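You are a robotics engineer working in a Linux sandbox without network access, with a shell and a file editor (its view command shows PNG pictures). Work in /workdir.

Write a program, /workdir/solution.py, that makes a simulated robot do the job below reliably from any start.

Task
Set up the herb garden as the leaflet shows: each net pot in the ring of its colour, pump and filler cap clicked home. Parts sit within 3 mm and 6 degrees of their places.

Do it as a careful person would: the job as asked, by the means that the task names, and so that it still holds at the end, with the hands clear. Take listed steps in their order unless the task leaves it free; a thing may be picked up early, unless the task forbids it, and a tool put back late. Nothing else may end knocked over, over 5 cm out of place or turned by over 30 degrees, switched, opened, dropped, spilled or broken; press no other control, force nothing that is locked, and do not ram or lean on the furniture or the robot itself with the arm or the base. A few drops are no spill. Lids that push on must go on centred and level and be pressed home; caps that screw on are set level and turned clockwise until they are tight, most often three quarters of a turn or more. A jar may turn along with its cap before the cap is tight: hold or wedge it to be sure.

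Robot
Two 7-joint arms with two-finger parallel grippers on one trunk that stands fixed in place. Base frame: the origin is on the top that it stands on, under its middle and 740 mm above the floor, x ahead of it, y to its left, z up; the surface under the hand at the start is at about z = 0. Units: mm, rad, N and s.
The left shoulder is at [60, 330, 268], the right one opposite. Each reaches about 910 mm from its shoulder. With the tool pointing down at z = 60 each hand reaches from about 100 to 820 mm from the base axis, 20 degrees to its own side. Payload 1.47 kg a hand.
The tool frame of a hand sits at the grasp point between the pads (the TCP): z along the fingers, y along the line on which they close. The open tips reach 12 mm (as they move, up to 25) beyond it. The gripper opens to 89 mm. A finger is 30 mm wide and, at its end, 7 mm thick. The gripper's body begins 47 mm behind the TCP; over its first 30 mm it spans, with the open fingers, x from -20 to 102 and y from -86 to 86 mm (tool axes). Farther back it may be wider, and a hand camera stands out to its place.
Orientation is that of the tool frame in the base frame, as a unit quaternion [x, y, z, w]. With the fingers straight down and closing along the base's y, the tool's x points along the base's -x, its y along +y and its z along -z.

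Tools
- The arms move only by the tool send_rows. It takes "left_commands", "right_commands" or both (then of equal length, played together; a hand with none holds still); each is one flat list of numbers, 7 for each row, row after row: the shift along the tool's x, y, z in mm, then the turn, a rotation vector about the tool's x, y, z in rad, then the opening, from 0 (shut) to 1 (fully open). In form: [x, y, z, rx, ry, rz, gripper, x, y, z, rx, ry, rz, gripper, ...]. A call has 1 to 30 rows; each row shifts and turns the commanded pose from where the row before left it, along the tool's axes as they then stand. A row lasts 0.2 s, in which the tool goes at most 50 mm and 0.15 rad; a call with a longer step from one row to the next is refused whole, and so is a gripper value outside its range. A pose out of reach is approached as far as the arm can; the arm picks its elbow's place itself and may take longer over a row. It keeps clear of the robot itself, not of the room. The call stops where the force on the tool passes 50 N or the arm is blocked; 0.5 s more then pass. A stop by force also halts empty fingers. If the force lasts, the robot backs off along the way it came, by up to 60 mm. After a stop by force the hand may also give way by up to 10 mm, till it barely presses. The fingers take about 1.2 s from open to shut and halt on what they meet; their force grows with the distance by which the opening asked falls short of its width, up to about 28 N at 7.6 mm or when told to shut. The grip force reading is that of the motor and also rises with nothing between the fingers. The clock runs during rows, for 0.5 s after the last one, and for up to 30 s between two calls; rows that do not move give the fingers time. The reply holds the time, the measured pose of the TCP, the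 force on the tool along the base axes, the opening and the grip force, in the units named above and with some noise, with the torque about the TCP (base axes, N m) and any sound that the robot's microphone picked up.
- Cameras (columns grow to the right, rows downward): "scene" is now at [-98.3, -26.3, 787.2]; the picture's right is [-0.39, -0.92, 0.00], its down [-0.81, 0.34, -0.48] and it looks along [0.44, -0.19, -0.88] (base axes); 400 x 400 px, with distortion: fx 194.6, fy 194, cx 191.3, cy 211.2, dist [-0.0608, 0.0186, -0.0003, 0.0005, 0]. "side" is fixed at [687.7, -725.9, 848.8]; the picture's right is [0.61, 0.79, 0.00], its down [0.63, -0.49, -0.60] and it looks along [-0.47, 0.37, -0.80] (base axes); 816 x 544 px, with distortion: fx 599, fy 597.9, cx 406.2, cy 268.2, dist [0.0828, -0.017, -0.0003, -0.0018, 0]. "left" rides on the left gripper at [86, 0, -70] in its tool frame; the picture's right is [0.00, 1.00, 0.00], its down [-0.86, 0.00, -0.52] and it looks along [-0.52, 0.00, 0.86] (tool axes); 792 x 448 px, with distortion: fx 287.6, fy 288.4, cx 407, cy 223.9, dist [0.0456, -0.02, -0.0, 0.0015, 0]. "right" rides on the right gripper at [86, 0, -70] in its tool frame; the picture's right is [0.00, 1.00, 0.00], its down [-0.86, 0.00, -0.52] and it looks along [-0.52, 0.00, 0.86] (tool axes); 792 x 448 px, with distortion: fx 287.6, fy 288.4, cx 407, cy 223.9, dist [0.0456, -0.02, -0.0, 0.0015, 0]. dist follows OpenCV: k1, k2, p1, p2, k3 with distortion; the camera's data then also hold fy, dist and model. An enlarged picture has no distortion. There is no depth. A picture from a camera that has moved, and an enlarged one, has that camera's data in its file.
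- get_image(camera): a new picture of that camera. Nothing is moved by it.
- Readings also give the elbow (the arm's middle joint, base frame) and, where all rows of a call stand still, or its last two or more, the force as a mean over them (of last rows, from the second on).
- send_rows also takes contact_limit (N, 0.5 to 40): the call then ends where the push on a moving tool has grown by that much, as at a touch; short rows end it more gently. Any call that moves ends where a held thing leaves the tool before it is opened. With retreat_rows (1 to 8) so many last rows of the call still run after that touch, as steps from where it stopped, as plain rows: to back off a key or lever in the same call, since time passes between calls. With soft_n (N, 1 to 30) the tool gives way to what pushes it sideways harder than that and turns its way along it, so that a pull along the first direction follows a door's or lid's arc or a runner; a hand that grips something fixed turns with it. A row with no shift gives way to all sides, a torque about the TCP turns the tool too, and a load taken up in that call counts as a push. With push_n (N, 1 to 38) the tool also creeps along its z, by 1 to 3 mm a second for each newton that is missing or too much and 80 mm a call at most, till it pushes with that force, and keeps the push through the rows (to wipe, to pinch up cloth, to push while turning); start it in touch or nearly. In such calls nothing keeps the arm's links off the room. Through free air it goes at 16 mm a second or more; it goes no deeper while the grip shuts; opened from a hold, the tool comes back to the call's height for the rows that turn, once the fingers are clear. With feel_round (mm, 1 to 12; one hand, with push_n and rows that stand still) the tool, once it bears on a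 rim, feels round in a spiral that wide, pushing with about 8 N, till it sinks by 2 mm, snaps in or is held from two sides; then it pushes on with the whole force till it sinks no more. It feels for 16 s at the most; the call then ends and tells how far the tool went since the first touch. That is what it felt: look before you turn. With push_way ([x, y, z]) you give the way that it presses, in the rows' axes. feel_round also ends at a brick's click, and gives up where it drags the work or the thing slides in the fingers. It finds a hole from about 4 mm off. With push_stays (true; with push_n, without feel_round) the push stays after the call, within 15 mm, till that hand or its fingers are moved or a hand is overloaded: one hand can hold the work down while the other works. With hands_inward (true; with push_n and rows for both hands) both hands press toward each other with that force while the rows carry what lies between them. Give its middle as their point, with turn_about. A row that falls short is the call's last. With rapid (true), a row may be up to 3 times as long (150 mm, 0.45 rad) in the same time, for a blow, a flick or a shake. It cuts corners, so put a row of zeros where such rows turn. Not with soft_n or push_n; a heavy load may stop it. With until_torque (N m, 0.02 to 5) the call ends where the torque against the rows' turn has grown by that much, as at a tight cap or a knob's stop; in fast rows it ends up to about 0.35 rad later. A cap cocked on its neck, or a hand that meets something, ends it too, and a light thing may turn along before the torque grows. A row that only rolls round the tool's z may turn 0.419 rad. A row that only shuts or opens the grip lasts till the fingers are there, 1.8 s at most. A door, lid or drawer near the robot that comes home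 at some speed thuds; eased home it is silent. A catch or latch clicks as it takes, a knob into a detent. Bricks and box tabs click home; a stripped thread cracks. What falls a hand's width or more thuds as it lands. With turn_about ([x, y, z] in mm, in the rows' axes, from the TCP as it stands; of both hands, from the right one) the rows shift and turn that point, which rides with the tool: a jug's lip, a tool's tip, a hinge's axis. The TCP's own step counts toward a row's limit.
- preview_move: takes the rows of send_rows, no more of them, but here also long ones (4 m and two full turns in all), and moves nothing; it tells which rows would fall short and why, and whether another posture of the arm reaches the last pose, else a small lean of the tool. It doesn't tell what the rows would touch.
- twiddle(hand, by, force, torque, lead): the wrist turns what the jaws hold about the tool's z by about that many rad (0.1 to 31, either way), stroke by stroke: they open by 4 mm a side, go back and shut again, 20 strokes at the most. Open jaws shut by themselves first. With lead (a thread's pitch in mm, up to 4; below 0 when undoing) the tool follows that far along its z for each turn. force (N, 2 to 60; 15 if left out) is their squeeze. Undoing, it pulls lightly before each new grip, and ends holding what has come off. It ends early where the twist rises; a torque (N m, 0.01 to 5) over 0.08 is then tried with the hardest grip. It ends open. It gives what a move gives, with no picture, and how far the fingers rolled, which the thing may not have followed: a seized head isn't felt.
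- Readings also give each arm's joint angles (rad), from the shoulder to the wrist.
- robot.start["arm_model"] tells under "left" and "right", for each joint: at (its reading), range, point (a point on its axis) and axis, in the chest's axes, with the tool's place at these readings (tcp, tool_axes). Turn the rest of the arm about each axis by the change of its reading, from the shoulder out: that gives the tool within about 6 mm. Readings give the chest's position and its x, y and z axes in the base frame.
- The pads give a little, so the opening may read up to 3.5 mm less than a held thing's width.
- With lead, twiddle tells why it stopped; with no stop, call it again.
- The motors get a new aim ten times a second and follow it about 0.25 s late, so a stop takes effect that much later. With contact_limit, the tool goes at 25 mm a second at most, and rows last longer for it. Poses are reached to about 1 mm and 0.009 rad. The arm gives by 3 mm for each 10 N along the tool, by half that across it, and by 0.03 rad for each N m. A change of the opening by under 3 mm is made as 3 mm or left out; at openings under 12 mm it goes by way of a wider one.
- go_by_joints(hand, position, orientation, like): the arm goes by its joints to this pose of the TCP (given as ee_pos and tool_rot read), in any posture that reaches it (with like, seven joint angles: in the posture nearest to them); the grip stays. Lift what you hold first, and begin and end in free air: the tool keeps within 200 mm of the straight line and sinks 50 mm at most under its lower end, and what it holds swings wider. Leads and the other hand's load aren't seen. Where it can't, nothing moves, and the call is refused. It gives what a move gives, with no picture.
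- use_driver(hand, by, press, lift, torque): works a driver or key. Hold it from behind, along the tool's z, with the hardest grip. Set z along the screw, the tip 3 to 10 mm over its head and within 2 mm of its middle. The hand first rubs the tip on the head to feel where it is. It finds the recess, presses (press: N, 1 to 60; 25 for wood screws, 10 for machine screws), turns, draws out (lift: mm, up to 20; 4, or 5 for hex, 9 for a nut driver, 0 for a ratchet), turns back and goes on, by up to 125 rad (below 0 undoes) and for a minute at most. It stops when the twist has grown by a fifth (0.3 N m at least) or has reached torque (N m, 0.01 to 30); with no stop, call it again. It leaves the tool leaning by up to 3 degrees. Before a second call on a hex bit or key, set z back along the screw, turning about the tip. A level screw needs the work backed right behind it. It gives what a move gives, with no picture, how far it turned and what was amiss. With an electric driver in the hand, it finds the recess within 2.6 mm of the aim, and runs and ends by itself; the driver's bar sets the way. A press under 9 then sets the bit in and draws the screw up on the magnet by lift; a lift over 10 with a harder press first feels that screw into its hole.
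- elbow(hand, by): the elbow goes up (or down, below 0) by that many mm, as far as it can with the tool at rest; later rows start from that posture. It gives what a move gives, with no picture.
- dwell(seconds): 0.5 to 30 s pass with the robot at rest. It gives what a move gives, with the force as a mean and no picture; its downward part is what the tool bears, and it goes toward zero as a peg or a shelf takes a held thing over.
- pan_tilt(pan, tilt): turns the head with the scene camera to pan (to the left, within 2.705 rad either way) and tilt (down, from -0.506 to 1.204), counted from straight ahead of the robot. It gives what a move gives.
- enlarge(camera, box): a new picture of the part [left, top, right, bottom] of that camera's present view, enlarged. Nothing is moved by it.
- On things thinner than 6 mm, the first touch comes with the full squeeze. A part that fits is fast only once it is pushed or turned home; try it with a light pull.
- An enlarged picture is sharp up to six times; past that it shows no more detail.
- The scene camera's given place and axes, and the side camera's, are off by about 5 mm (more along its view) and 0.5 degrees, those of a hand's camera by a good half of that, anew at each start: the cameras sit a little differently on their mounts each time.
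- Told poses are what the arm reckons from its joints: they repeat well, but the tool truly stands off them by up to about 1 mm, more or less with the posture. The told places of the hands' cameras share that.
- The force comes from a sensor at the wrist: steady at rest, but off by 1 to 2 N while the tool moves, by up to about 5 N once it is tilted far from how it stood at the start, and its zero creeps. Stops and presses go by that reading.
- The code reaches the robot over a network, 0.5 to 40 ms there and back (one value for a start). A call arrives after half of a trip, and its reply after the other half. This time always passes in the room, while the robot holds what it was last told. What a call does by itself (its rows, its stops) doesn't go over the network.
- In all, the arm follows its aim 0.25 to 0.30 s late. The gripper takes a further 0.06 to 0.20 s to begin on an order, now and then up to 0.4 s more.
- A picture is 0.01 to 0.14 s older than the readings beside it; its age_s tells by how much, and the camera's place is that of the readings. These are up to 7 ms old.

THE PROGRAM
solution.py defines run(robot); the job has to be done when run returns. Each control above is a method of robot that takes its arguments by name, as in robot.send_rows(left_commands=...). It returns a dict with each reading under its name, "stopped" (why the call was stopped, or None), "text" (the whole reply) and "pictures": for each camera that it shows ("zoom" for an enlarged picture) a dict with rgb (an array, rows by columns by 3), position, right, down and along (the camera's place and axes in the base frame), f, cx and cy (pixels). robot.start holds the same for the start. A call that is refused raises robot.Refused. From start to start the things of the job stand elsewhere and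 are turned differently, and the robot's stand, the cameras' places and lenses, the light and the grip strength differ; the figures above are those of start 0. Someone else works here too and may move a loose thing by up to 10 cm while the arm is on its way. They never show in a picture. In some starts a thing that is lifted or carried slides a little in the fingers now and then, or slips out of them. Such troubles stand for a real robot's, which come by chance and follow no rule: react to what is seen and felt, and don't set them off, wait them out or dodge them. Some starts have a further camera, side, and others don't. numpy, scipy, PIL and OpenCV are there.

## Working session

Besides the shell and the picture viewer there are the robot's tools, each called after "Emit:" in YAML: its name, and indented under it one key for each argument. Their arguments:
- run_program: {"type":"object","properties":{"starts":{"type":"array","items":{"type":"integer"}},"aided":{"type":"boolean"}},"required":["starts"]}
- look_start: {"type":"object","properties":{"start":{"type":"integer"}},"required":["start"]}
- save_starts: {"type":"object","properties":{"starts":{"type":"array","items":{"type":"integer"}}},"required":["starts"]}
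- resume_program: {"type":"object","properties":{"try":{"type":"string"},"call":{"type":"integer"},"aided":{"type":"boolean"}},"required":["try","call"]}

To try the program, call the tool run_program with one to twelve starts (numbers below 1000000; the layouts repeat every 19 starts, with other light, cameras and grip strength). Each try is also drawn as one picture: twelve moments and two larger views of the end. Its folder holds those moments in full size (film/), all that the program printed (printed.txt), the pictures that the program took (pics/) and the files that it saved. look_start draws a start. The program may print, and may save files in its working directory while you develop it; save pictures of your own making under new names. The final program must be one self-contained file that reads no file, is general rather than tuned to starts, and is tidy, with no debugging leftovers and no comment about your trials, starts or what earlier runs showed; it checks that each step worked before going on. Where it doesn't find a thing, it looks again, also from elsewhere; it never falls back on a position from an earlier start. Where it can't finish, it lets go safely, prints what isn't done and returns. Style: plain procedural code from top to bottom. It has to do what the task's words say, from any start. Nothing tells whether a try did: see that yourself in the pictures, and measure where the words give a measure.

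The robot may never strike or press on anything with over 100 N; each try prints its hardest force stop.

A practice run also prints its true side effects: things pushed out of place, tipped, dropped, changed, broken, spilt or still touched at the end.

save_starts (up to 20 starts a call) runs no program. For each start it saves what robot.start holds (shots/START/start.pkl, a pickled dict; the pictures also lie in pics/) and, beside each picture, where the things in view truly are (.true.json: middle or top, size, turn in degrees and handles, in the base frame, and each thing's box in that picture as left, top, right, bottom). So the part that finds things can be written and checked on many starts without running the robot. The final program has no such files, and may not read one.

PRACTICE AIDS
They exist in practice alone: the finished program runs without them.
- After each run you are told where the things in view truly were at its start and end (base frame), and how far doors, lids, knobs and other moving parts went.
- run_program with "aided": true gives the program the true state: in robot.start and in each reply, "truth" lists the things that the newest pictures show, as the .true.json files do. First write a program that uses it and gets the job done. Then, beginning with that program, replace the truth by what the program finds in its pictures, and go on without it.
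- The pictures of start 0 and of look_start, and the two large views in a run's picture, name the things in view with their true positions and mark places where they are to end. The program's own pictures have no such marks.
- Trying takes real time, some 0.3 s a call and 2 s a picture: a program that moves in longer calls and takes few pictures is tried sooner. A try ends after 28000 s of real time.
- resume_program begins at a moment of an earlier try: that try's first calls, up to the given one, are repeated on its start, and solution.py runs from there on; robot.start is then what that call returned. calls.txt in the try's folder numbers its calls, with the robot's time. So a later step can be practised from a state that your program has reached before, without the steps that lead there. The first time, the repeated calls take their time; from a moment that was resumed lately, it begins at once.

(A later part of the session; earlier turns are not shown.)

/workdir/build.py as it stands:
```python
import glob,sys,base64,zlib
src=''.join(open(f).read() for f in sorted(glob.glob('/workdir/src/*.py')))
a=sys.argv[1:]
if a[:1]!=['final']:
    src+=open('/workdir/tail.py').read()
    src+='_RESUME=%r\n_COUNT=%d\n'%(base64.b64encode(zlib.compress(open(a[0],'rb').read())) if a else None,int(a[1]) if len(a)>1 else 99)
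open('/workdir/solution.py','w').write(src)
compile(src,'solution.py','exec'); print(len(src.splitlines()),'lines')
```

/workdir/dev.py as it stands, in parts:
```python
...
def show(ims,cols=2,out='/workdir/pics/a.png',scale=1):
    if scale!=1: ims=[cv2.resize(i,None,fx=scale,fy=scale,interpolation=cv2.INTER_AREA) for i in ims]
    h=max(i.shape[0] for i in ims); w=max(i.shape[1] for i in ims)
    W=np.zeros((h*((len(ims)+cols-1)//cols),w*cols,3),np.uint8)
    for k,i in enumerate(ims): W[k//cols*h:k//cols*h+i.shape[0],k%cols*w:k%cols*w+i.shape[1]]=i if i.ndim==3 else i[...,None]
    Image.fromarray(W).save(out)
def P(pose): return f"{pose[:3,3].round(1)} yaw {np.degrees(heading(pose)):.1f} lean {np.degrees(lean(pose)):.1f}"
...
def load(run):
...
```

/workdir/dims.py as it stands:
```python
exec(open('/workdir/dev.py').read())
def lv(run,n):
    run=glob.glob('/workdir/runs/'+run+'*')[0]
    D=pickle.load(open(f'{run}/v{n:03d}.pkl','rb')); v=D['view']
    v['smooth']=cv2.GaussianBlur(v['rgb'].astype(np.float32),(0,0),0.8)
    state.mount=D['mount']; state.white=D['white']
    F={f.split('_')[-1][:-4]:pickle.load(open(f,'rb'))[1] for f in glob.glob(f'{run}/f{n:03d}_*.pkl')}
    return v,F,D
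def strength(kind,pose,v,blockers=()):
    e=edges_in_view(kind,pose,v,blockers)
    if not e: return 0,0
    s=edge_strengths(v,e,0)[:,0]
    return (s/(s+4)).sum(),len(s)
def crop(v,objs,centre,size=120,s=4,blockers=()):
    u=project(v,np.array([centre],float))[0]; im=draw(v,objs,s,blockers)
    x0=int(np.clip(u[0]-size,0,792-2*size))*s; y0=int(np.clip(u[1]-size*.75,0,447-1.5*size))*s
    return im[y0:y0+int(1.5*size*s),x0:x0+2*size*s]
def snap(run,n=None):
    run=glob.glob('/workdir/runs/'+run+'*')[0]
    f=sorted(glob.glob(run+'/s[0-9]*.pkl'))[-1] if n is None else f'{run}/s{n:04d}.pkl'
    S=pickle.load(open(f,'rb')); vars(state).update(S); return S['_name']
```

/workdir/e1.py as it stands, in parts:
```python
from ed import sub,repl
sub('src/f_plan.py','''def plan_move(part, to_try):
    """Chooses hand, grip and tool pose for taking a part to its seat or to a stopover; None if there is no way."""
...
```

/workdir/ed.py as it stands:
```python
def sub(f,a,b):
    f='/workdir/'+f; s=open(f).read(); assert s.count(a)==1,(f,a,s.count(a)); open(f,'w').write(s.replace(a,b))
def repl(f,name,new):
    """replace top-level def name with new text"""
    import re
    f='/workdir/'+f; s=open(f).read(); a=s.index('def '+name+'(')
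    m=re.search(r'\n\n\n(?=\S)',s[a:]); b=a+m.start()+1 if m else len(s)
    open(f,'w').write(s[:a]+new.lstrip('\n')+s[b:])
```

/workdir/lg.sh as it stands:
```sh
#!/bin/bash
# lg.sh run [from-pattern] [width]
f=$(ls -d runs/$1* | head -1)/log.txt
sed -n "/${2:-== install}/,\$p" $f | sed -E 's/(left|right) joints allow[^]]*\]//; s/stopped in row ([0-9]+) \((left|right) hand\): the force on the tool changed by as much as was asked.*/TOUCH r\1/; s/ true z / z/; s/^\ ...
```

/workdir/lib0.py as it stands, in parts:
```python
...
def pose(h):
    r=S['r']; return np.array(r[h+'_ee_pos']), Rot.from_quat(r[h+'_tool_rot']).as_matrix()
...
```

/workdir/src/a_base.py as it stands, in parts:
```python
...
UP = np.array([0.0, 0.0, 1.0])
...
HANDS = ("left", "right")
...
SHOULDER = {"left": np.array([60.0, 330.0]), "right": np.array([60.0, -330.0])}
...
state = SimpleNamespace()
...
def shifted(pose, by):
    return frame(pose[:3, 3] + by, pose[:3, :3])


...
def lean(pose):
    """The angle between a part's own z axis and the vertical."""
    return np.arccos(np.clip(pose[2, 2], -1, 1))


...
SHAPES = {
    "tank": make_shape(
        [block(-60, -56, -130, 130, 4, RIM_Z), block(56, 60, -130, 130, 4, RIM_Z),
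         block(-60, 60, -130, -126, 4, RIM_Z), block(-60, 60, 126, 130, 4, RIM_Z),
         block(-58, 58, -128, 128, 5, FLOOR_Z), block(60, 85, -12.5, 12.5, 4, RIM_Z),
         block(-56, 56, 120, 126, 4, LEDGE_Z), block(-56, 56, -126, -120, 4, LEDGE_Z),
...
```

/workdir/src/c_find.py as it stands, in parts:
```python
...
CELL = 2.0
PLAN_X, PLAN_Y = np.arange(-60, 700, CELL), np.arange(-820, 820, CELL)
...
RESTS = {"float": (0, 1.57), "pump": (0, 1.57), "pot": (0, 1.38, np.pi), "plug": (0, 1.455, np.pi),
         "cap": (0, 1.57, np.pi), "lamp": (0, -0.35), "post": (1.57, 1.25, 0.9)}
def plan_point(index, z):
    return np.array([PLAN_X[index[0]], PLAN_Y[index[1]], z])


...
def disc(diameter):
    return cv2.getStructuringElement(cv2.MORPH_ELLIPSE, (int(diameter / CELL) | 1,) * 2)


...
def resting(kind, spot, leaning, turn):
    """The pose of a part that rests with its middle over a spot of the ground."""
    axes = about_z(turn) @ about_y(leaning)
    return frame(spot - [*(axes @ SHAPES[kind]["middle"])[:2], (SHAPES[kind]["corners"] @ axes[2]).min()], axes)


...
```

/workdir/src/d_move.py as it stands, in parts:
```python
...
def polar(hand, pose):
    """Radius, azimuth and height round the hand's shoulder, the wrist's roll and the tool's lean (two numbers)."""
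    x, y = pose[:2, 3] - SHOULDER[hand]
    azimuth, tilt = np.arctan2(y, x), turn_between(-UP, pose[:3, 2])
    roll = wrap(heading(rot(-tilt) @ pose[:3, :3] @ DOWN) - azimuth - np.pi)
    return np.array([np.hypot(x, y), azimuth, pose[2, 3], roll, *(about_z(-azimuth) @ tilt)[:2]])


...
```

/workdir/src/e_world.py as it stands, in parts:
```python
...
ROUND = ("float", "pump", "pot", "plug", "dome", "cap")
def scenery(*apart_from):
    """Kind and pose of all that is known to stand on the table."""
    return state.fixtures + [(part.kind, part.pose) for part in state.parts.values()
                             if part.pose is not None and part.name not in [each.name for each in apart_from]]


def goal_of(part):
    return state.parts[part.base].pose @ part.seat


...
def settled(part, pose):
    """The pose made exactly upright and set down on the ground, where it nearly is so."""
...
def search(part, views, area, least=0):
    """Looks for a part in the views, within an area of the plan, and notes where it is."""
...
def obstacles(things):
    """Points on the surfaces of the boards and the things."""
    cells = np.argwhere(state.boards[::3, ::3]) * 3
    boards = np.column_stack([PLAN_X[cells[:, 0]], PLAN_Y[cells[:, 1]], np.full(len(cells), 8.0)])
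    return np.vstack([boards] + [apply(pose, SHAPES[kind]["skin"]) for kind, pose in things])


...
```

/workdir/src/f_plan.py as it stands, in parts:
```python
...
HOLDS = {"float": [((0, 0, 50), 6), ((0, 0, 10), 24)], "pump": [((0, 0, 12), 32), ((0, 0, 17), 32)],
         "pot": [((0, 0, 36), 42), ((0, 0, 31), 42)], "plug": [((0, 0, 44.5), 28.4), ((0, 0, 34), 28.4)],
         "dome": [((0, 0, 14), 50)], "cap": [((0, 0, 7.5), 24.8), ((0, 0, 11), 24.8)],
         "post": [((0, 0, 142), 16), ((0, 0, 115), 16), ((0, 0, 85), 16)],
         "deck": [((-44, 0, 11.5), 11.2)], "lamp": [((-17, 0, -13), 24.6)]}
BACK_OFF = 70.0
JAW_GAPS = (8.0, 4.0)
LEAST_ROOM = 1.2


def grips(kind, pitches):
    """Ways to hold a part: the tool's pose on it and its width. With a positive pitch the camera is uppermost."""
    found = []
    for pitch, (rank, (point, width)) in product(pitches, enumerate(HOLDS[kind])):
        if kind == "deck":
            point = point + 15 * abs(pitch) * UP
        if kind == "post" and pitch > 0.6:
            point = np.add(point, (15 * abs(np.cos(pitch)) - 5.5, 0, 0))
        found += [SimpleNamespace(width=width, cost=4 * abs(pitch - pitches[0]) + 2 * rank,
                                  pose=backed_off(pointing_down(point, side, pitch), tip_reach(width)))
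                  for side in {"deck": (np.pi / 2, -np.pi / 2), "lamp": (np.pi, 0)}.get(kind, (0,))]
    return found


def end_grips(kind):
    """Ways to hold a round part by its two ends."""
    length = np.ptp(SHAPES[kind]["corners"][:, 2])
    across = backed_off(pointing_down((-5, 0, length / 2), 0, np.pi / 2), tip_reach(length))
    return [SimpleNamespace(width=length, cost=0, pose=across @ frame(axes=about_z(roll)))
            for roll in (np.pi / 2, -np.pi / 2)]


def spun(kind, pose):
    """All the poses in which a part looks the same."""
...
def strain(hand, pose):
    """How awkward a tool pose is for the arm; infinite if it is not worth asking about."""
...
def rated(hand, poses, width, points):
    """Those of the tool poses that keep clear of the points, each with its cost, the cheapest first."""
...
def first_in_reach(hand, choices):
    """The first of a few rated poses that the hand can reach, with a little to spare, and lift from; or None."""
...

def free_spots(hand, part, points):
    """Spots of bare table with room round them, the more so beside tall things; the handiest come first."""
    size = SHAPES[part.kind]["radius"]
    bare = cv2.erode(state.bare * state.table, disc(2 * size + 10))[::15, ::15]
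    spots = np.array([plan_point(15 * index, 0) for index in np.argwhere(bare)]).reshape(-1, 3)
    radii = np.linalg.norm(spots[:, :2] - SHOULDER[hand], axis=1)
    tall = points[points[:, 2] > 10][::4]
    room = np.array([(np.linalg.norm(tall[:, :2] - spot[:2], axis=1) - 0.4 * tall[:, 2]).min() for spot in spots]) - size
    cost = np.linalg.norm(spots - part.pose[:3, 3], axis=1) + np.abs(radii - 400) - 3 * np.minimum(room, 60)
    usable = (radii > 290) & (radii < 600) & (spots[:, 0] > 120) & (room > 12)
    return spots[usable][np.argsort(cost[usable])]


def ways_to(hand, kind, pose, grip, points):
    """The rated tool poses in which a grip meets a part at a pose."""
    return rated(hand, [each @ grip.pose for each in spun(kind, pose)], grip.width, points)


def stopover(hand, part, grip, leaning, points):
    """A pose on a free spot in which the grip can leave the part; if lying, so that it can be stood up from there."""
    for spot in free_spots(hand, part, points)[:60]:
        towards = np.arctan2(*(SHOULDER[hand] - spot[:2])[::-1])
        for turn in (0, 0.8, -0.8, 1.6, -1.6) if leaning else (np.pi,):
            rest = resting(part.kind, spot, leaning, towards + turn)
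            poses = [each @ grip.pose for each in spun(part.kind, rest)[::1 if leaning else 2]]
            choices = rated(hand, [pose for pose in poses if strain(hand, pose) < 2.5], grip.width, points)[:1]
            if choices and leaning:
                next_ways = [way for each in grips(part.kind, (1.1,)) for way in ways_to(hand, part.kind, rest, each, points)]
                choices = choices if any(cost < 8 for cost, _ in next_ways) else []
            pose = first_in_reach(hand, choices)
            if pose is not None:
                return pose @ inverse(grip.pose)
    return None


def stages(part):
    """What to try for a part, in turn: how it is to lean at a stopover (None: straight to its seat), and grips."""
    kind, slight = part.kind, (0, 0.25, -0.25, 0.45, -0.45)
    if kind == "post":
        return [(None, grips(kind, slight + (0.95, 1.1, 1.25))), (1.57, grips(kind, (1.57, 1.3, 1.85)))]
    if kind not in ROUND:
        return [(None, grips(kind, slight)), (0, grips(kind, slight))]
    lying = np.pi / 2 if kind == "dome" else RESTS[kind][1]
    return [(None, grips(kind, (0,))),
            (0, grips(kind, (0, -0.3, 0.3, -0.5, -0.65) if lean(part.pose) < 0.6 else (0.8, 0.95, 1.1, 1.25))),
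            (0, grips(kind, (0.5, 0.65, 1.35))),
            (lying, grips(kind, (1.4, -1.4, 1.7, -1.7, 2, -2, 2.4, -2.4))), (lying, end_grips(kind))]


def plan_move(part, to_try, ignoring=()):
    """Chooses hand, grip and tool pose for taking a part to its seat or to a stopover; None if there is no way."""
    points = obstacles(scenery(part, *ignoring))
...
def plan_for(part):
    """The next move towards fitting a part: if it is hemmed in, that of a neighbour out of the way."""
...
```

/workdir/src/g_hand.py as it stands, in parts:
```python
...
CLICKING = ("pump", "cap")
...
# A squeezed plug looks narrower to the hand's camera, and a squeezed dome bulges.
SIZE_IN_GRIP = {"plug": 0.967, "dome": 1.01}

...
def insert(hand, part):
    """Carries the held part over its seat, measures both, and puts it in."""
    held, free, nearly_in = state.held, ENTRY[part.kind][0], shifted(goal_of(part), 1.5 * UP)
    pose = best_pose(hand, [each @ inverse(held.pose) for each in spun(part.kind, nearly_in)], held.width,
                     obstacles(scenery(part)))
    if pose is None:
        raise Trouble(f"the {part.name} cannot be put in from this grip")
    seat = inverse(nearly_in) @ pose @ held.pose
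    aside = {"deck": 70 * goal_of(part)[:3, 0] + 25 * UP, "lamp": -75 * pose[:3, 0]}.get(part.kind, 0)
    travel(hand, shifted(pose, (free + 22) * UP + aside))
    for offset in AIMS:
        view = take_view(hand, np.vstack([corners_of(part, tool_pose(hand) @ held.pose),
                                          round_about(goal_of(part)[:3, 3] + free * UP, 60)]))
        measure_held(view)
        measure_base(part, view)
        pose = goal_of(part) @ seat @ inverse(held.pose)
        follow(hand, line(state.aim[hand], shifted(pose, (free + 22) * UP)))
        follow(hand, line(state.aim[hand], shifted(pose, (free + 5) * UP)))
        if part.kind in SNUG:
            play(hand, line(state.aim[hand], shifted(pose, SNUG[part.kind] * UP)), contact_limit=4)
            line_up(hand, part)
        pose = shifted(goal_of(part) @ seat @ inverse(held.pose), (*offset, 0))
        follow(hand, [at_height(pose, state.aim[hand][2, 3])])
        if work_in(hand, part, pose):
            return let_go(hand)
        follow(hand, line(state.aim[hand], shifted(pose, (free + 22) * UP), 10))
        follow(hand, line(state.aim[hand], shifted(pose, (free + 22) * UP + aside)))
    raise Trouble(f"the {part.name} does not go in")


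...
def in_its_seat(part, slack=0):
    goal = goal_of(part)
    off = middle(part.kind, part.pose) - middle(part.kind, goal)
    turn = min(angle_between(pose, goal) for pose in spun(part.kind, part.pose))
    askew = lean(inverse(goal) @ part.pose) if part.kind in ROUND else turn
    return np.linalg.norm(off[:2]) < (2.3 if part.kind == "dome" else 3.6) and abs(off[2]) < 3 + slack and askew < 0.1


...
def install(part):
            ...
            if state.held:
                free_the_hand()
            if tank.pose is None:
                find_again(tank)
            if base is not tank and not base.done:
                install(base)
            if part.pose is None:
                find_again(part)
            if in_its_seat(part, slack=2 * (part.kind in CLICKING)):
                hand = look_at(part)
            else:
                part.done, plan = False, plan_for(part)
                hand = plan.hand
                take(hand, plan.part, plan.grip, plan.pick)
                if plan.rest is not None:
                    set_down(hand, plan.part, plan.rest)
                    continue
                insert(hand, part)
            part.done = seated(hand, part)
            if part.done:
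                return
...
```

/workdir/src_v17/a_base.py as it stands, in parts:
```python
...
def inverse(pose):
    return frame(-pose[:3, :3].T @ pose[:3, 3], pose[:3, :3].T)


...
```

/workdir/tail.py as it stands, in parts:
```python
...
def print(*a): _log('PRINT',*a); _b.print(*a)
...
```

```bash
cd /workdir && for r in 022_start2 022_start3 022_start4; do ./lg.sh $r 'install plug 1' 200 | grep -B5 'seated plug' | grep -v 'tank e\|^--' | awk 'NR%5!=4' | cut -c1-150 | head -16; done; tail -c 2500 runs/022_start2/printed.txt
```

```text
370 lower 5 1.5 off [-0.19  0.72  2.63] F [-0.1, 0.4, 0.6] 
373 v69 deck e0.80 m1.80 [305.5, 118.1, 55.8] yaw -0.4 lean 0.0 | err [-0.5, -0.9, -0.9] z[56.0, 79.0] tilt 0
373 v69 plug 1 e0.85 m1.69 [323.4, 199.2, 29.3] yaw -0.4 lean 0.9 | err [-1.4, -1.4, -0.7] z[30.0, 84.0] tilt 0
373 seated plug 1 True [-0.4 -2.4  0.5] lean 0.9
391 lower 5 1.5 off [0.81 0.25 2.23] F [0.1, 0.3, 0.6] 
394 v72 deck e0.87 m1.87 [305.2, 118.1, 55.9] yaw -0.4 lean 0.0 | err [-0.8, -0.9, -0.9] z[56.0, 79.0] tilt 0
394 v72 plug 2 e0.81 m1.65 [323.8, 143.0, 29.3] yaw -0.4 lean 1.2 | err [-0.9, -1.5, -0.7] z[30.0, 84.0] tilt 0
394 seated plug 2 True [ 0.7 -2.5  0.4] lean 1.2
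412 lower 5 1.5 off [0.65 0.78 2.18] F [0.3, 0.2, 0.7] 
415 v75 deck e0.76 m1.76 [305.4, 118.3, 55.8] yaw -0.3 lean 0.0 | err [-0.6, -0.7, -1.0] z[56.0, 79.0] tilt 0
415 v75 plug 3 e0.82 m1.64 [321.8, 87.3, 29.1] yaw -0.3 lean 0.7 | err [-1.0, -1.4, -0.9] z[30.0, 84.0] tilt 0
415 seated plug 3 True [-1.3 -2.6  0.4] lean 0.7
433 lower 5 1.5 off [ 0.2  -0.22  2.41] F [0.0, 0.3, 0.4] 
436 v78 deck e0.85 m1.85 [305.1, 118.5, 56.0] yaw -0.3 lean 0.0 | err [-0.9, -0.5, -0.7] z[56.0, 79.0] tilt 0
436 v78 plug 4 e0.82 m1.65 [322.2, 31.5, 29.4] yaw -0.3 lean 0.9 | err [-1.6, -1.1, -0.6] z[30.0, 84.0] tilt 0
436 seated plug 4 True [-0.3 -2.5  0.3] lean 0.9
400 lower 5 1.5 off [ 0.74 -0.61  1.24] F [-0.4, 0.5, 0.2] 
403 v71 deck e0.82 m1.82 [257.5, 168.3, 56.0] yaw 0.1 lean 0.0 | err [-0.5, -0.7, -0.7] z[56.0, 79.0] tilt 0
403 v71 plug 1 e0.84 m1.68 [272.7, 251.8, 29.6] yaw 0.1 lean 1.2 | err [-0.8, -0.6, -0.4] z[30.0, 84.0] tilt 0
403 seated plug 1 True [-2.2 -0.9  0.5] lean 1.2
421 lower 5 1.5 off [-0.26 -0.35  0.99] F [0.1, 0.4, 0.5] 
424 v74 deck e0.86 m1.86 [257.7, 168.5, 56.2] yaw 0.1 lean 0.0 | err [-0.3, -0.5, -0.5] z[56.0, 79.0] tilt 0
424 v74 plug 2 e0.89 m1.71 [273.2, 197.1, 29.5] yaw 0.1 lean 1.1 | err [-0.5, -0.3, -0.5] z[30.0, 84.0] tilt 0
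424 seated plug 2 True [-2.1  0.2  0.3] lean 1.1
442 lower off [-0.2   0.29  1.64] F [0.2, 0.1, -0.1] 
445 v77 deck e0.66 m1.66 [257.8, 168.5, 56.4] yaw 0.0 lean 0.0 | err [-0.2, -0.5, -0.3] z[56.0, 79.0] tilt 0
445 v77 plug 3 e0.78 m1.60 [273.5, 142.0, 29.7] yaw 0.0 lean 0.7 | err [-0.4, -0.3, -0.3] z[30.0, 84.0] tilt 0
445 seated plug 3 True [-2.2  1.2  0.3] lean 0.7
462 lower off [0.16 0.39 1.7 ] F [-0.1, -0.3, -0.2] 
465 v80 deck e0.65 m1.65 [258.2, 168.5, 56.0] yaw -0.1 lean 0.0 | err [0.2, -0.5, -0.7] z[56.0, 79.0] tilt 0
465 v80 plug 4 e0.73 m1.56 [274.4, 85.6, 29.3] yaw -0.1 lean 0.8 | err [-0.4, 0.3, -0.7] z[30.0, 84.0] tilt 0
465 seated plug 4 True [-1.6  0.8  0.3] lean 0.8
326 lower 5 1.5 off [-0.36  0.06  2.03] F [0.2, 0.3, 0.3] 
329 v60 deck e0.89 m1.89 [307.8, -82.6, 55.9] yaw -0.0 lean 0.1 | err [-0.2, -1.6, -0.8] z[56.0, 79.0] tilt 0
329 v60 plug 1 e0.85 m1.70 [324.0, -0.5, 29.3] yaw -0.0 lean 0.9 | err [-0.7, -1.3, -0.7] z[30.0, 84.0] tilt 0
329 seated plug 1 True [-1.5 -1.7  0.5] lean 0.9
347 lower 5 1.5 off [0.29 0.18 1.73] F [-0.1, 0.0, 0.5] 
350 v63 deck e0.90 m1.90 [307.7, -82.7, 55.7] yaw 0.0 lean 0.0 | err [-0.3, -1.7, -1.1] z[56.0, 79.0] tilt 0
350 v63 plug 2 e0.86 m1.70 [325.3, -57.3, 29.0] yaw 0.0 lean 0.9 | err [-0.4, -2.0, -1.0] z[30.0, 84.0] tilt 0
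350 seated plug 2 True [-0.  -2.3  0.4] lean 0.9
368 lower 5 1.5 off [ 0.67 -0.1   2.15] F [-0.2, 0.4, 0.4] 
371 v66 deck e0.93 m1.93 [307.6, -82.4, 55.6] yaw 0.0 lean 0.0 | err [-0.4, -1.4, -1.1] z[56.0, 79.0] tilt 0
371 v66 plug 3 e0.82 m1.67 [325.6, -112.9, 29.0] yaw 0.0 lean 1.0 | err [-0.2, -1.4, -1.0] z[30.0, 84.0] tilt 0
371 seated plug 3 True [ 0.2 -2.   0.3] lean 1.0
420 lower off [-0.03 -0.34  1.59] F [-0.1, -0.2, 0.2] 
423 v76 deck e0.95 m1.95 [307.3, -82.4, 55.9] yaw 0.1 lean 0.0 | err [-0.7, -1.4, -0.9] z[56.0, 79.0] tilt 0
423 v76 plug 4 e0.84 m1.68 [325.3, -169.0, 29.2] yaw 0.1 lean 0.9 | err [-1.3, -1.7, -0.8] z[30.0, 84.0] tilt 0
423 seated plug 4 True [ 0.2 -2.3  0.3] lean 0.9
the fingers met something on the way to the yellow pot
the fingers met something on the way to the yellow pot
the fingers met something on the way to the yellow pot
the fingers did not close on the plug 1
the plug 1 is not where it was
The herb garden is set up.
```

```bash
cd /workdir && cat > t22.py <<'E'
exec(open('dims.py').read())
import sys,re
kind=sys.argv[1]
for run in sorted(sum((glob.glob('runs/'+a+'*') for a in sys.argv[2:]),[])):
    L=open(run+'/log.txt').read().split('\n'); cur=None; rows=[]; last=None
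    for i,l in enumerate(L):
        if '== install' in l: cur=l.split('install ')[1]
        m=re.search(r'v(\d+) in hand e([\d.]+) d \[(.*?)\] .*err \[(.*?)\]',l)
        if m and kind in cur and 'tank' in L[i+1]:
            D=pickle.load(open(f'{run}/v{int(m[1]):03d}.pkl','rb')); R=D['view']['tool'][:3,:3]
            e=np.array(eval(m[4])); d=np.array([float(x) for x in m[3].split()])
            te=re.search(r'err \[(.*?)\]',L[i+2]); te=np.array(eval(te[1])) if te else 0*e
            last=(D['view']['hand'][0],D['width'],R.T@e,d,R.T@(e-te),R)
        m=re.search(r'seated (.*) True \[(.*?)\]',l)
        if m and kind in m[1] and last:
            o=np.array([float(x) for x in m[2].split()])
            print(run[-10:],last[0],last[1],'err',last[2].round(1),'rel',last[4].round(1),'d',last[3],'final',(last[5].T@o).round(1)); last=None
E
python t22.py plug 022; python t22.py dome 022 | head -12
```

```text
022_start0 r 26.8 err [ 0.2  0.6 -1.8] rel [ 0.4 -0.3 -2.3] d [-0.3  0.  -1.1] final [-0.8  1.  -0.3]
022_start0 r 27.2 err [ 0.4  0.  -2.3] rel [ 0.4 -0.9 -2.8] d [-0.3 -0.2 -1.4] final [-1.6 -0.3 -0.3]
022_start0 r 27.2 err [ 0.7  0.3 -1.7] rel [ 0.9 -0.6 -2.3] d [-0.5  0.1 -1.4] final [-1.4  0.7 -0.3]
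022_start0 r 26.8 err [ 0.2  0.4 -1.7] rel [ 0.1 -0.2 -2.2] d [-1.3  0.3 -1.2] final [-0.9  0.2 -0.4]
022_start1 r 27.2 err [ 0.3 -1.5 -2.3] rel [ 0.2 -0.9 -3.4] d [ 1.8  0.7 -1.6] final [-2.  -0.6 -0.4]
022_start1 r 26.8 err [ 0.9 -1.3 -2. ] rel [ 0.8  0.2 -2.8] d [ 1.5  1.2 -0.9] final [-1.5 -0.3 -0.3]
022_start1 r 27.2 err [ 0.7 -1.5 -2. ] rel [ 0.3  0.3 -2.4] d [ 1.5  0.3 -1.2] final [-1.4 -0.9 -0.1]
022_start1 r 27.2 err [ 0.9 -1.1 -1.7] rel [ 1.5  1.3 -2.1] d [ 1.5  0.9 -1.5] final [-2.6 -0.6 -0.3]
022_start2 r 26.8 err [-0.3 -0.7 -2.3] rel [ 0.6 -0.3 -3.3] d [ 1.4 -0.8 -2.2] final [-2.4  0.4 -0.5]
022_start2 r 27.2 err [-1.1 -0.5 -2.2] rel [-0.2 -0.7 -2.9] d [ 1.3 -0.3 -2.1] final [-2.   1.6 -0.4]
022_start2 r 26.8 err [-0.4  0.2 -1.6] rel [ 0.7 -0.1 -2.4] d [ 1.4 -1.2 -1.9] final [-2.9  0.5 -0.4]
022_start2 r 27.2 err [-0.4  0.4 -2.2] rel [ 0.4  0.5 -3. ] d [ 1.5 -0.4 -2.2] final [-2.2  1.2 -0.3]
022_start3 l 27.3 err [-0.3  0.2 -2.2] rel [ 0.3 -0.4 -2.9] d [ 0.6 -0.8 -1.6] final [-1.8  1.6 -0.5]
022_start3 l 26.8 err [ 1.3  0.6 -2.7] rel [ 1.2 -0.2 -3.1] d [ 0.5 -0.7 -2. ] final [-1.8  1.1 -0.3]
022_start3 l 27.3 err [ 1.2  0.2 -1.4] rel [ 0.8 -0.2 -1.9] d [ 0.2 -0.9 -1.5] final [-2.3  0.9 -0.3]
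022_start3 l 27.3 err [ 1.2 -0.1 -1.4] rel [ 0.6 -0.3 -1.8] d [ 0.6 -0.9 -1.3] final [-1.5  1.  -0.3]
022_start4 r 27.4 err [ 0.3  1.1 -1.2] rel [ 1.  -0.7 -1.8] d [ 0.1 -1.3 -1.3] final [-2.   1.1 -0.5]
022_start4 r 27.4 err [-0.6  0.8 -1.4] rel [ 0.8 -0.3 -2.3] d [ 0.1 -0.8 -2. ] final [-1.7  1.6 -0.4]
022_start4 r 27.4 err [ 0.1  0.5 -2. ] rel [ 1.3 -0.4 -3. ] d [ 0.6 -1.2 -1.9] final [-1.1  1.7 -0.3]
022_start4 r 27.4 err [-0.8  0.9 -1.2] rel [ 0.3 -0.1 -1.9] d [ 0.2 -1.  -1.5] final [-1.3  1.9 -0.3]
022_start0 r 49.2 err [-1.4  0.4  0.4] rel [-1.  -0.4 -0.1] d [-1.8 -0.1  0.5] final [0.9 0.9 0.1]
022_start0 r 49.2 err [-1.3  0.2  0.2] rel [-0.6 -0.8 -0.3] d [-1.7 -0.1  0.4] final [ 1.4  0.9 -0.1]
022_start0 r 49.2 err [-1.4  0.4  0.4] rel [-0.8 -0.7 -0.2] d [-1.5  0.4  0.4] final [0.5 0.4 0.3]
022_start0 r 49.6 err [-0.7  0.3  0. ] rel [-0.3 -0.7 -0.6] d [-1.3  0.7  0.2] final [1.3 1.1 0.1]
022_start1 r 48.8 err [-0.5 -1.3  0. ] rel [-0.9 -0.8 -0.7] d [-0.   0.8  0.8] final [ 0.3 -0.3  0.3]
022_start1 r 49.2 err [ 0.2 -1.5  0.8] rel [-0.5 -0.3  0.2] d [0.  1.1 0.7] final [-0.3 -1.   0.2]
022_start1 r 48.5 err [-0.1 -0.9  2.3] rel [-1.5  0.4  1.6] d [-0.9  1.3 -7. ] final [ 0.9 -0.7  0.5]
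022_start1 r 49.2 err [ 0.2 -0.9  0.7] rel [0.2 0.7 0.1] d [0.4 0.8 0.8] final [ 0.1 -0.6  0.4]
022_start2 r 49.6 err [-2.2 -0.2 -0.1] rel [-2.2 -0.4 -0.5] d [0.2 0.  0.3] final [-0.5  0.9  0.3]
022_start2 r 49.2 err [-1.5 -1.1  0.1] rel [-0.3 -0.8 -0.7] d [ 0.6 -0.8  0.1] final [-0.6  0.6 -0.1]
022_start2 r 49.2 err [-1.8 -0.5  0.8] rel [-0.9 -0.3 -0. ] d [ 0.6 -1.5  0.2] final [ 0.3  0.8 -0. ]
022_start2 r 49.6 err [-1.3 -0.7  0.5] rel [-0.5 -0.3 -0.3] d [-0.1 -0.9 -0.2] final [-0.2 -0.2  0.1]
```

```bash
cd /workdir && python - <<'E'
from ed import sub,repl
sub('src/g_hand.py','{"plug": 0.967, "dome": 1.01}','{"plug": 0.983, "dome": 1.006}')
sub('src/g_hand.py','''    return np.linalg.norm(off[:2]) < (2.3 if part.kind == "dome" else 3.6) and abs(off[2]) < 3 + slack and askew < 0.1
''','''    play_room = 2.3 if part.kind == "dome" and not part.done else 3.6
    return np.linalg.norm(off[:2]) < play_room and abs(off[2]) < 3 + slack and askew < 0.1
''')
sub('src/g_hand.py','''            if in_its_seat(part, slack=2 * (part.kind in CLICKING)):
''','''            if part.done or in_its_seat(part, slack=2 * (part.kind in CLICKING)):
''')
sub('src/g_hand.py','''                part.done, plan = False, plan_for(part)
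''','''                plan = plan_for(part)
''')
sub('src/f_plan.py','''"lamp": [((-17, 0, -13), 24.6)]}
''','''"lamp": [((-17, 0, -13), 24.6), ((-17, 0, -8), 24.6), ((-3, 0, -9), 24.6)]}
# Further holds for parts that stand on their heads.
FOOT_HOLDS = {"pot": [((0, 0, 14), 30.2)], "cap": [((0, 0, 9), 24.8)]}
''')
sub('src/f_plan.py','''    for pitch, (rank, (point, width)) in product(pitches, enumerate(HOLDS[kind])):
''','''    holds = HOLDS[kind] + FOOT_HOLDS.get(kind, []) * (max(pitches) > 2)
    for pitch, (rank, (point, width)) in product(pitches, enumerate(holds)):
''')
repl('src/f_plan.py','free_spots','''
def free_spots(hand, part, points):
    """Spots of bare table with room round them, the more so beside tall things; the handiest come first."""
    size = SHAPES[part.kind]["radius"]
    bare = cv2.erode(state.bare * state.table, disc(2 * size + 10))[::15, ::15]
    to_edge = CELL * cv2.distanceTransform(np.pad(state.table, 1), cv2.DIST_L2, 3)[1:-1:15, 1:-1:15][bare > 0]
    spots = np.array([plan_point(15 * index, 0) for index in np.argwhere(bare)]).reshape(-1, 3)
    radii = np.linalg.norm(spots[:, :2] - SHOULDER[hand], axis=1)
    tall = points[points[:, 2] > 10][::4]
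    room = np.array([(np.linalg.norm(tall[:, :2] - spot[:2], axis=1) - 0.4 * tall[:, 2]).min() for spot in spots])
    cost = (np.linalg.norm(spots - part.pose[:3, 3], axis=1) + np.abs(radii - 400)
            - 3 * np.minimum(room - size, 60) - 3 * np.minimum(to_edge, 120))
    usable = (radii > 290) & (radii < 600) & (spots[:, 0] > 120) & (room > size + 12)
    return spots[usable][np.argsort(cost[usable])]
''')
sub('src/f_plan.py','''            rest = resting(part.kind, spot, leaning, towards + turn)
''','''            rest = resting(part.kind, spot + 3 * (lean(part.pose) > 2.5) * UP, leaning, towards + turn)
''')
repl('src/f_plan.py','stages','''
def stages(part):
    """What to try for a part, in turn: how it is to lean at a stopover (None: straight to its seat), and grips."""
    kind, slight = part.kind, (0, 0.25, -0.25, 0.45, -0.45)
    if kind == "post":
        return [(None, grips(kind, slight + (0.95, 1.1, 1.25))), (1.57, grips(kind, (1.57, 1.3, 1.85)))]
    if kind not in ROUND:
        return [(None, grips(kind, slight)), (0, grips(kind, slight))]
    points, lying = obstacles(scenery(part)), np.pi / 2 if kind == "dome" else RESTS[kind][1]
    roomy = any(ways_to(hand, kind, goal_of(part), grip, points) for grip in grips(kind, (0,)) for hand in HANDS)
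    return [(None, grips(kind, (0,) if roomy else slight)),
            (0, grips(kind, (0, -0.3, 0.3, -0.5, -0.65) if lean(part.pose) < 0.6 else (0.8, 0.95, 1.1, 1.25))),
            (0, grips(kind, (0.5, 0.65, 1.35))),
            (lying, grips(kind, (2.4, -2.4, 2, -2, 2.65, -2.65) if lean(part.pose) > 2 else (1.4, -1.4, 1.7, -1.7, 2, -2))),
            (lying, end_grips(kind))]
''')
E
cat > t23.py <<'E'
exec(open('dims.py').read())
def in_reach(*a,**k): return True
def make_room(h): pass
def chain(part):
  for k in range(5):
    t=time.time()
    try: p=plan_for(part)
    except Trouble as e: print('    ',e); break
    print('    ',p.part.name,p.hand,polar(p.hand,p.pick).round(2),'pitch',np.arctan2(p.grip.pose[2,0],-p.grip.pose[2,2]).round(2),p.grip.width,p.rest is not None and P(p.rest),round(time.time()-t,1))
    if p.rest is None: break
    p.part.pose=settled(p.part,p.rest)
import sys
if __name__=='__main__':
  for name in ('purple pot','plug 1','dome 1','cap'):
    for spot in ((161,-660,0),(450,-620,0)):
      for l in (np.pi,):
        snap('022_start7'); part=state.parts[name]
        part.pose=resting(part.kind,np.array(spot,float),l,0.3); print(name,spot,l); chain(part)
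E
python t23.py
```

```text
purple pot (161, -660, 0) 3.141592653589793
     purple pot right [361.36  -1.27  47.74   0.    -0.     0.74] pitch 2.4 30.2 [ 168.8 -680.6   17.4] yaw -29.3 lean 79.1 2.5
     purple pot right [333.86  -1.37  40.5   -2.28   0.44  -0.38] pitch 0.8 42 [ 150. -670.    0.] yaw 30.0 lean 0.0 1.0
     purple pot right [351.71  -1.31  59.07  -0.12   0.     0.  ] pitch 0.0 42 False 1.2
purple pot (450, -620, 0) 3.141592653589793
     purple pot right [496.35  -0.66  47.74  -0.87   0.57   0.48] pitch 2.4 30.2 [ 373.5 -713.9   17.4] yaw -139.9 lean 79.1 2.9
     purple pot right [497.25  -0.79  40.5    1.49  -0.58   0.05] pitch 0.8 42 [ 210. -700.    0.] yaw 180.0 lean 0.0 1.1
     purple pot right [399.25  -1.19  59.07  -0.12   0.     0.  ] pitch 0.0 42 False 1.2
plug 1 (161, -660, 0) 3.141592653589793
     plug 1 right [361.42  -1.27  37.81   0.    -0.     0.74] pitch 2.4 28.4 [ 204.4 -681.2   13.1] yaw -24.7 lean 83.4 3.2
     plug 1 right [343.09  -1.29  37.92  -2.29   0.27  -0.23] pitch 1.1 28.4 [ 180. -670.    0.] yaw 180.0 lean 0.0 0.8
     plug 1 right [360.56  -1.23  68.65  -0.08   0.     0.  ] pitch 0.0 28.4 False 1.2
plug 1 (450, -620, 0) 3.141592653589793
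     plug 1 right [492.82  -0.67  37.81  -1.12   0.67   0.32] pitch 2.4 28.4 [ 524.8 -662.1   13.1] yaw -124.5 lean 83.4 2.7
     plug 1 right [572.99  -0.52  36.41   1.49  -0.5    0.04] pitch 0.95 28.4 [ 540. -640.    0.] yaw -150.0 lean 0.0 0.7
     plug 1 right [571.4   -0.57  68.65   0.04  -0.     0.  ] pitch 0.0 28.4 False 1.1
dome 1 (161, -660, 0) 3.141592653589793
     dome 1 right [355.5   -1.27  41.41   0.    -0.     0.49] pitch 2.65 50 [ 165.7 -678.8   28. ] yaw -56.4 lean 90.0 1.3
     dome 1 right [345.63  -1.33  42.91  -2.32   0.45  -0.42] pitch 0.95 50 [ 150. -670.    0.] yaw 30.0 lean 0.0 1.2
     dome 1 right [351.71  -1.31  36.02  -0.05   0.     0.  ] pitch 0.0 50 False 0.9
dome 1 (450, -620, 0) 3.141592653589793
     dome 1 right [494.43  -0.65  41.41  -0.62   0.29   0.4 ] pitch 2.65 50 [ 529.2 -684.4   28. ] yaw 143.0 lean 90.0 1.0
     dome 1 right [588.54  -0.6   42.86   1.53  -0.62   0.03] pitch 0.95 50 [ 540. -670.   -0.] yaw -150.0 lean 0.0 1.1
     dome 1 right [588.22  -0.62  36.02   0.08  -0.     0.  ] pitch 0.0 50 False 0.8
cap (161, -660, 0) 3.141592653589793
     cap right [356.58  -1.27  31.92   0.    -0.     0.49] pitch 2.65 24.8 [ 176.2 -648.2   15.4] yaw -114.7 lean 90.0 1.8
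     cap right [330.6   -1.2   36.35   2.34  -0.12  -0.12] pitch 1.4 24.8 [ 176.2 -648.2   12.4] yaw -114.7 lean 90.0 8.3
     cap right [330.6   -1.2   36.35   2.34  -0.12  -0.12] pitch 1.4 24.8 [ 176.2 -648.2   12.4] yaw -114.7 lean 90.0 8.1
     cap right [330.6   -1.2   36.35   2.34  -0.12  -0.12] pitch 1.4 24.8 [ 176.2 -648.2   12.4] yaw -114.7 lean 90.0 8.1
     cap right [330.6   -1.2   36.35   2.34  -0.12  -0.12] pitch 1.4 24.8 [ 176.2 -648.2   12.4] yaw -114.7 lean 90.0 8.1
cap (450, -620, 0) 3.141592653589793
     no hand can get at the cap
```

```bash
cd /workdir && python - <<'E'
from ed import sub,repl
repl('src/f_plan.py','stopover','''
def stopover(hand, part, grip, leaning, points):
    """A pose on a free spot in which the grip can leave the part; if lying, so that it can be stood up from there."""
    for spot in free_spots(hand, part, points)[:60]:
        towards = np.arctan2(*(SHOULDER[hand] - spot[:2])[::-1])
        for turn in (0, 0.8, -0.8, 1.6, -1.6) if leaning else (np.pi,):
            rest = resting(part.kind, spot, leaning, towards + turn)
            poses = [shifted(each @ grip.pose, LEEWAY) for each in spun(part.kind, rest)[::1 if leaning else 2]]
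            choices = rated(hand, [pose for pose in poses if strain(hand, pose) < 2.5], grip.width, points)[:1]
            if choices and leaning:
                onward = (way for each in grips(part.kind, (1.1, 0.8))
                          for way in ways_to(hand, part.kind, rest, each, points))
                choices = choices if any(cost < 10 for cost, _ in onward) else []
            pose = first_in_reach(hand, choices)
            if pose is not None:
                return shifted(pose, -LEEWAY) @ inverse(grip.pose)
    return None
''')
sub('src/f_plan.py','''LEAST_ROOM = 1.2
''','''LEAST_ROOM = 1.2
# A part may be let go this far above its place, should the fingertips come down first.
LEEWAY = 2.5 * UP
''')
sub('src/g_hand.py','shifted(goal_of(part), 1.5 * UP)','shifted(goal_of(part), LEEWAY)')
E
cat > t24.py <<'E'
exec(open('t23.py').read().split('import sys')[0])
for spot in ((161,-660,0),(450,-620,0)):
    snap('022_start7'); part=state.parts['cap']
    part.pose=resting(part.kind,np.array(spot,float),np.pi,0.3); print(spot); chain(part)
ims=[]
for r in ('022_start7','022_start1','022_start3'):
    snap(r); ims.append((state.table*80+state.bare*80+state.boards*60).astype(np.uint8)[::-1,::-1])
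    c=np.argwhere(state.table); print(PLAN_X[c[:,0]].min(),PLAN_X[c[:,0]].max(),PLAN_Y[c[:,1]].min(),PLAN_Y[c[:,1]].max())
show(ims,cols=1,scale=0.7)
E
python t24.py
```

```text
(161, -660, 0)
     cap right [356.58  -1.27  31.92   0.    -0.     0.49] pitch 2.65 24.8 [ 176.2 -648.2   12.4] yaw -114.7 lean 90.0 1.8
     cap right [321.4   -1.17  32.18   2.31  -0.46  -0.42] pitch 0.95 24.8 [ 180. -640.    0.] yaw -150.0 lean 0.0 5.6
     cap right [332.42  -1.2   35.29  -0.11   0.     0.  ] pitch 0.0 24.8 False 1.0
(450, -620, 0)
     no hand can get at the cap
-34.0 652.0 -762.0 400.0
-36.0 658.0 -460.0 698.0
-28.0 654.0 -410.0 748.0
```

View /workdir/pics/a.png

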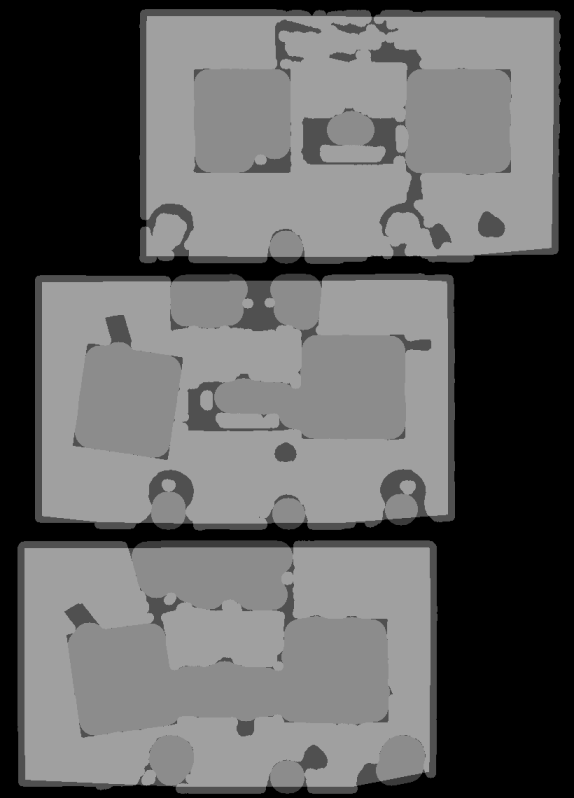

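```bash
cd /workdir && python build.py
```

```text
1771 lines
```

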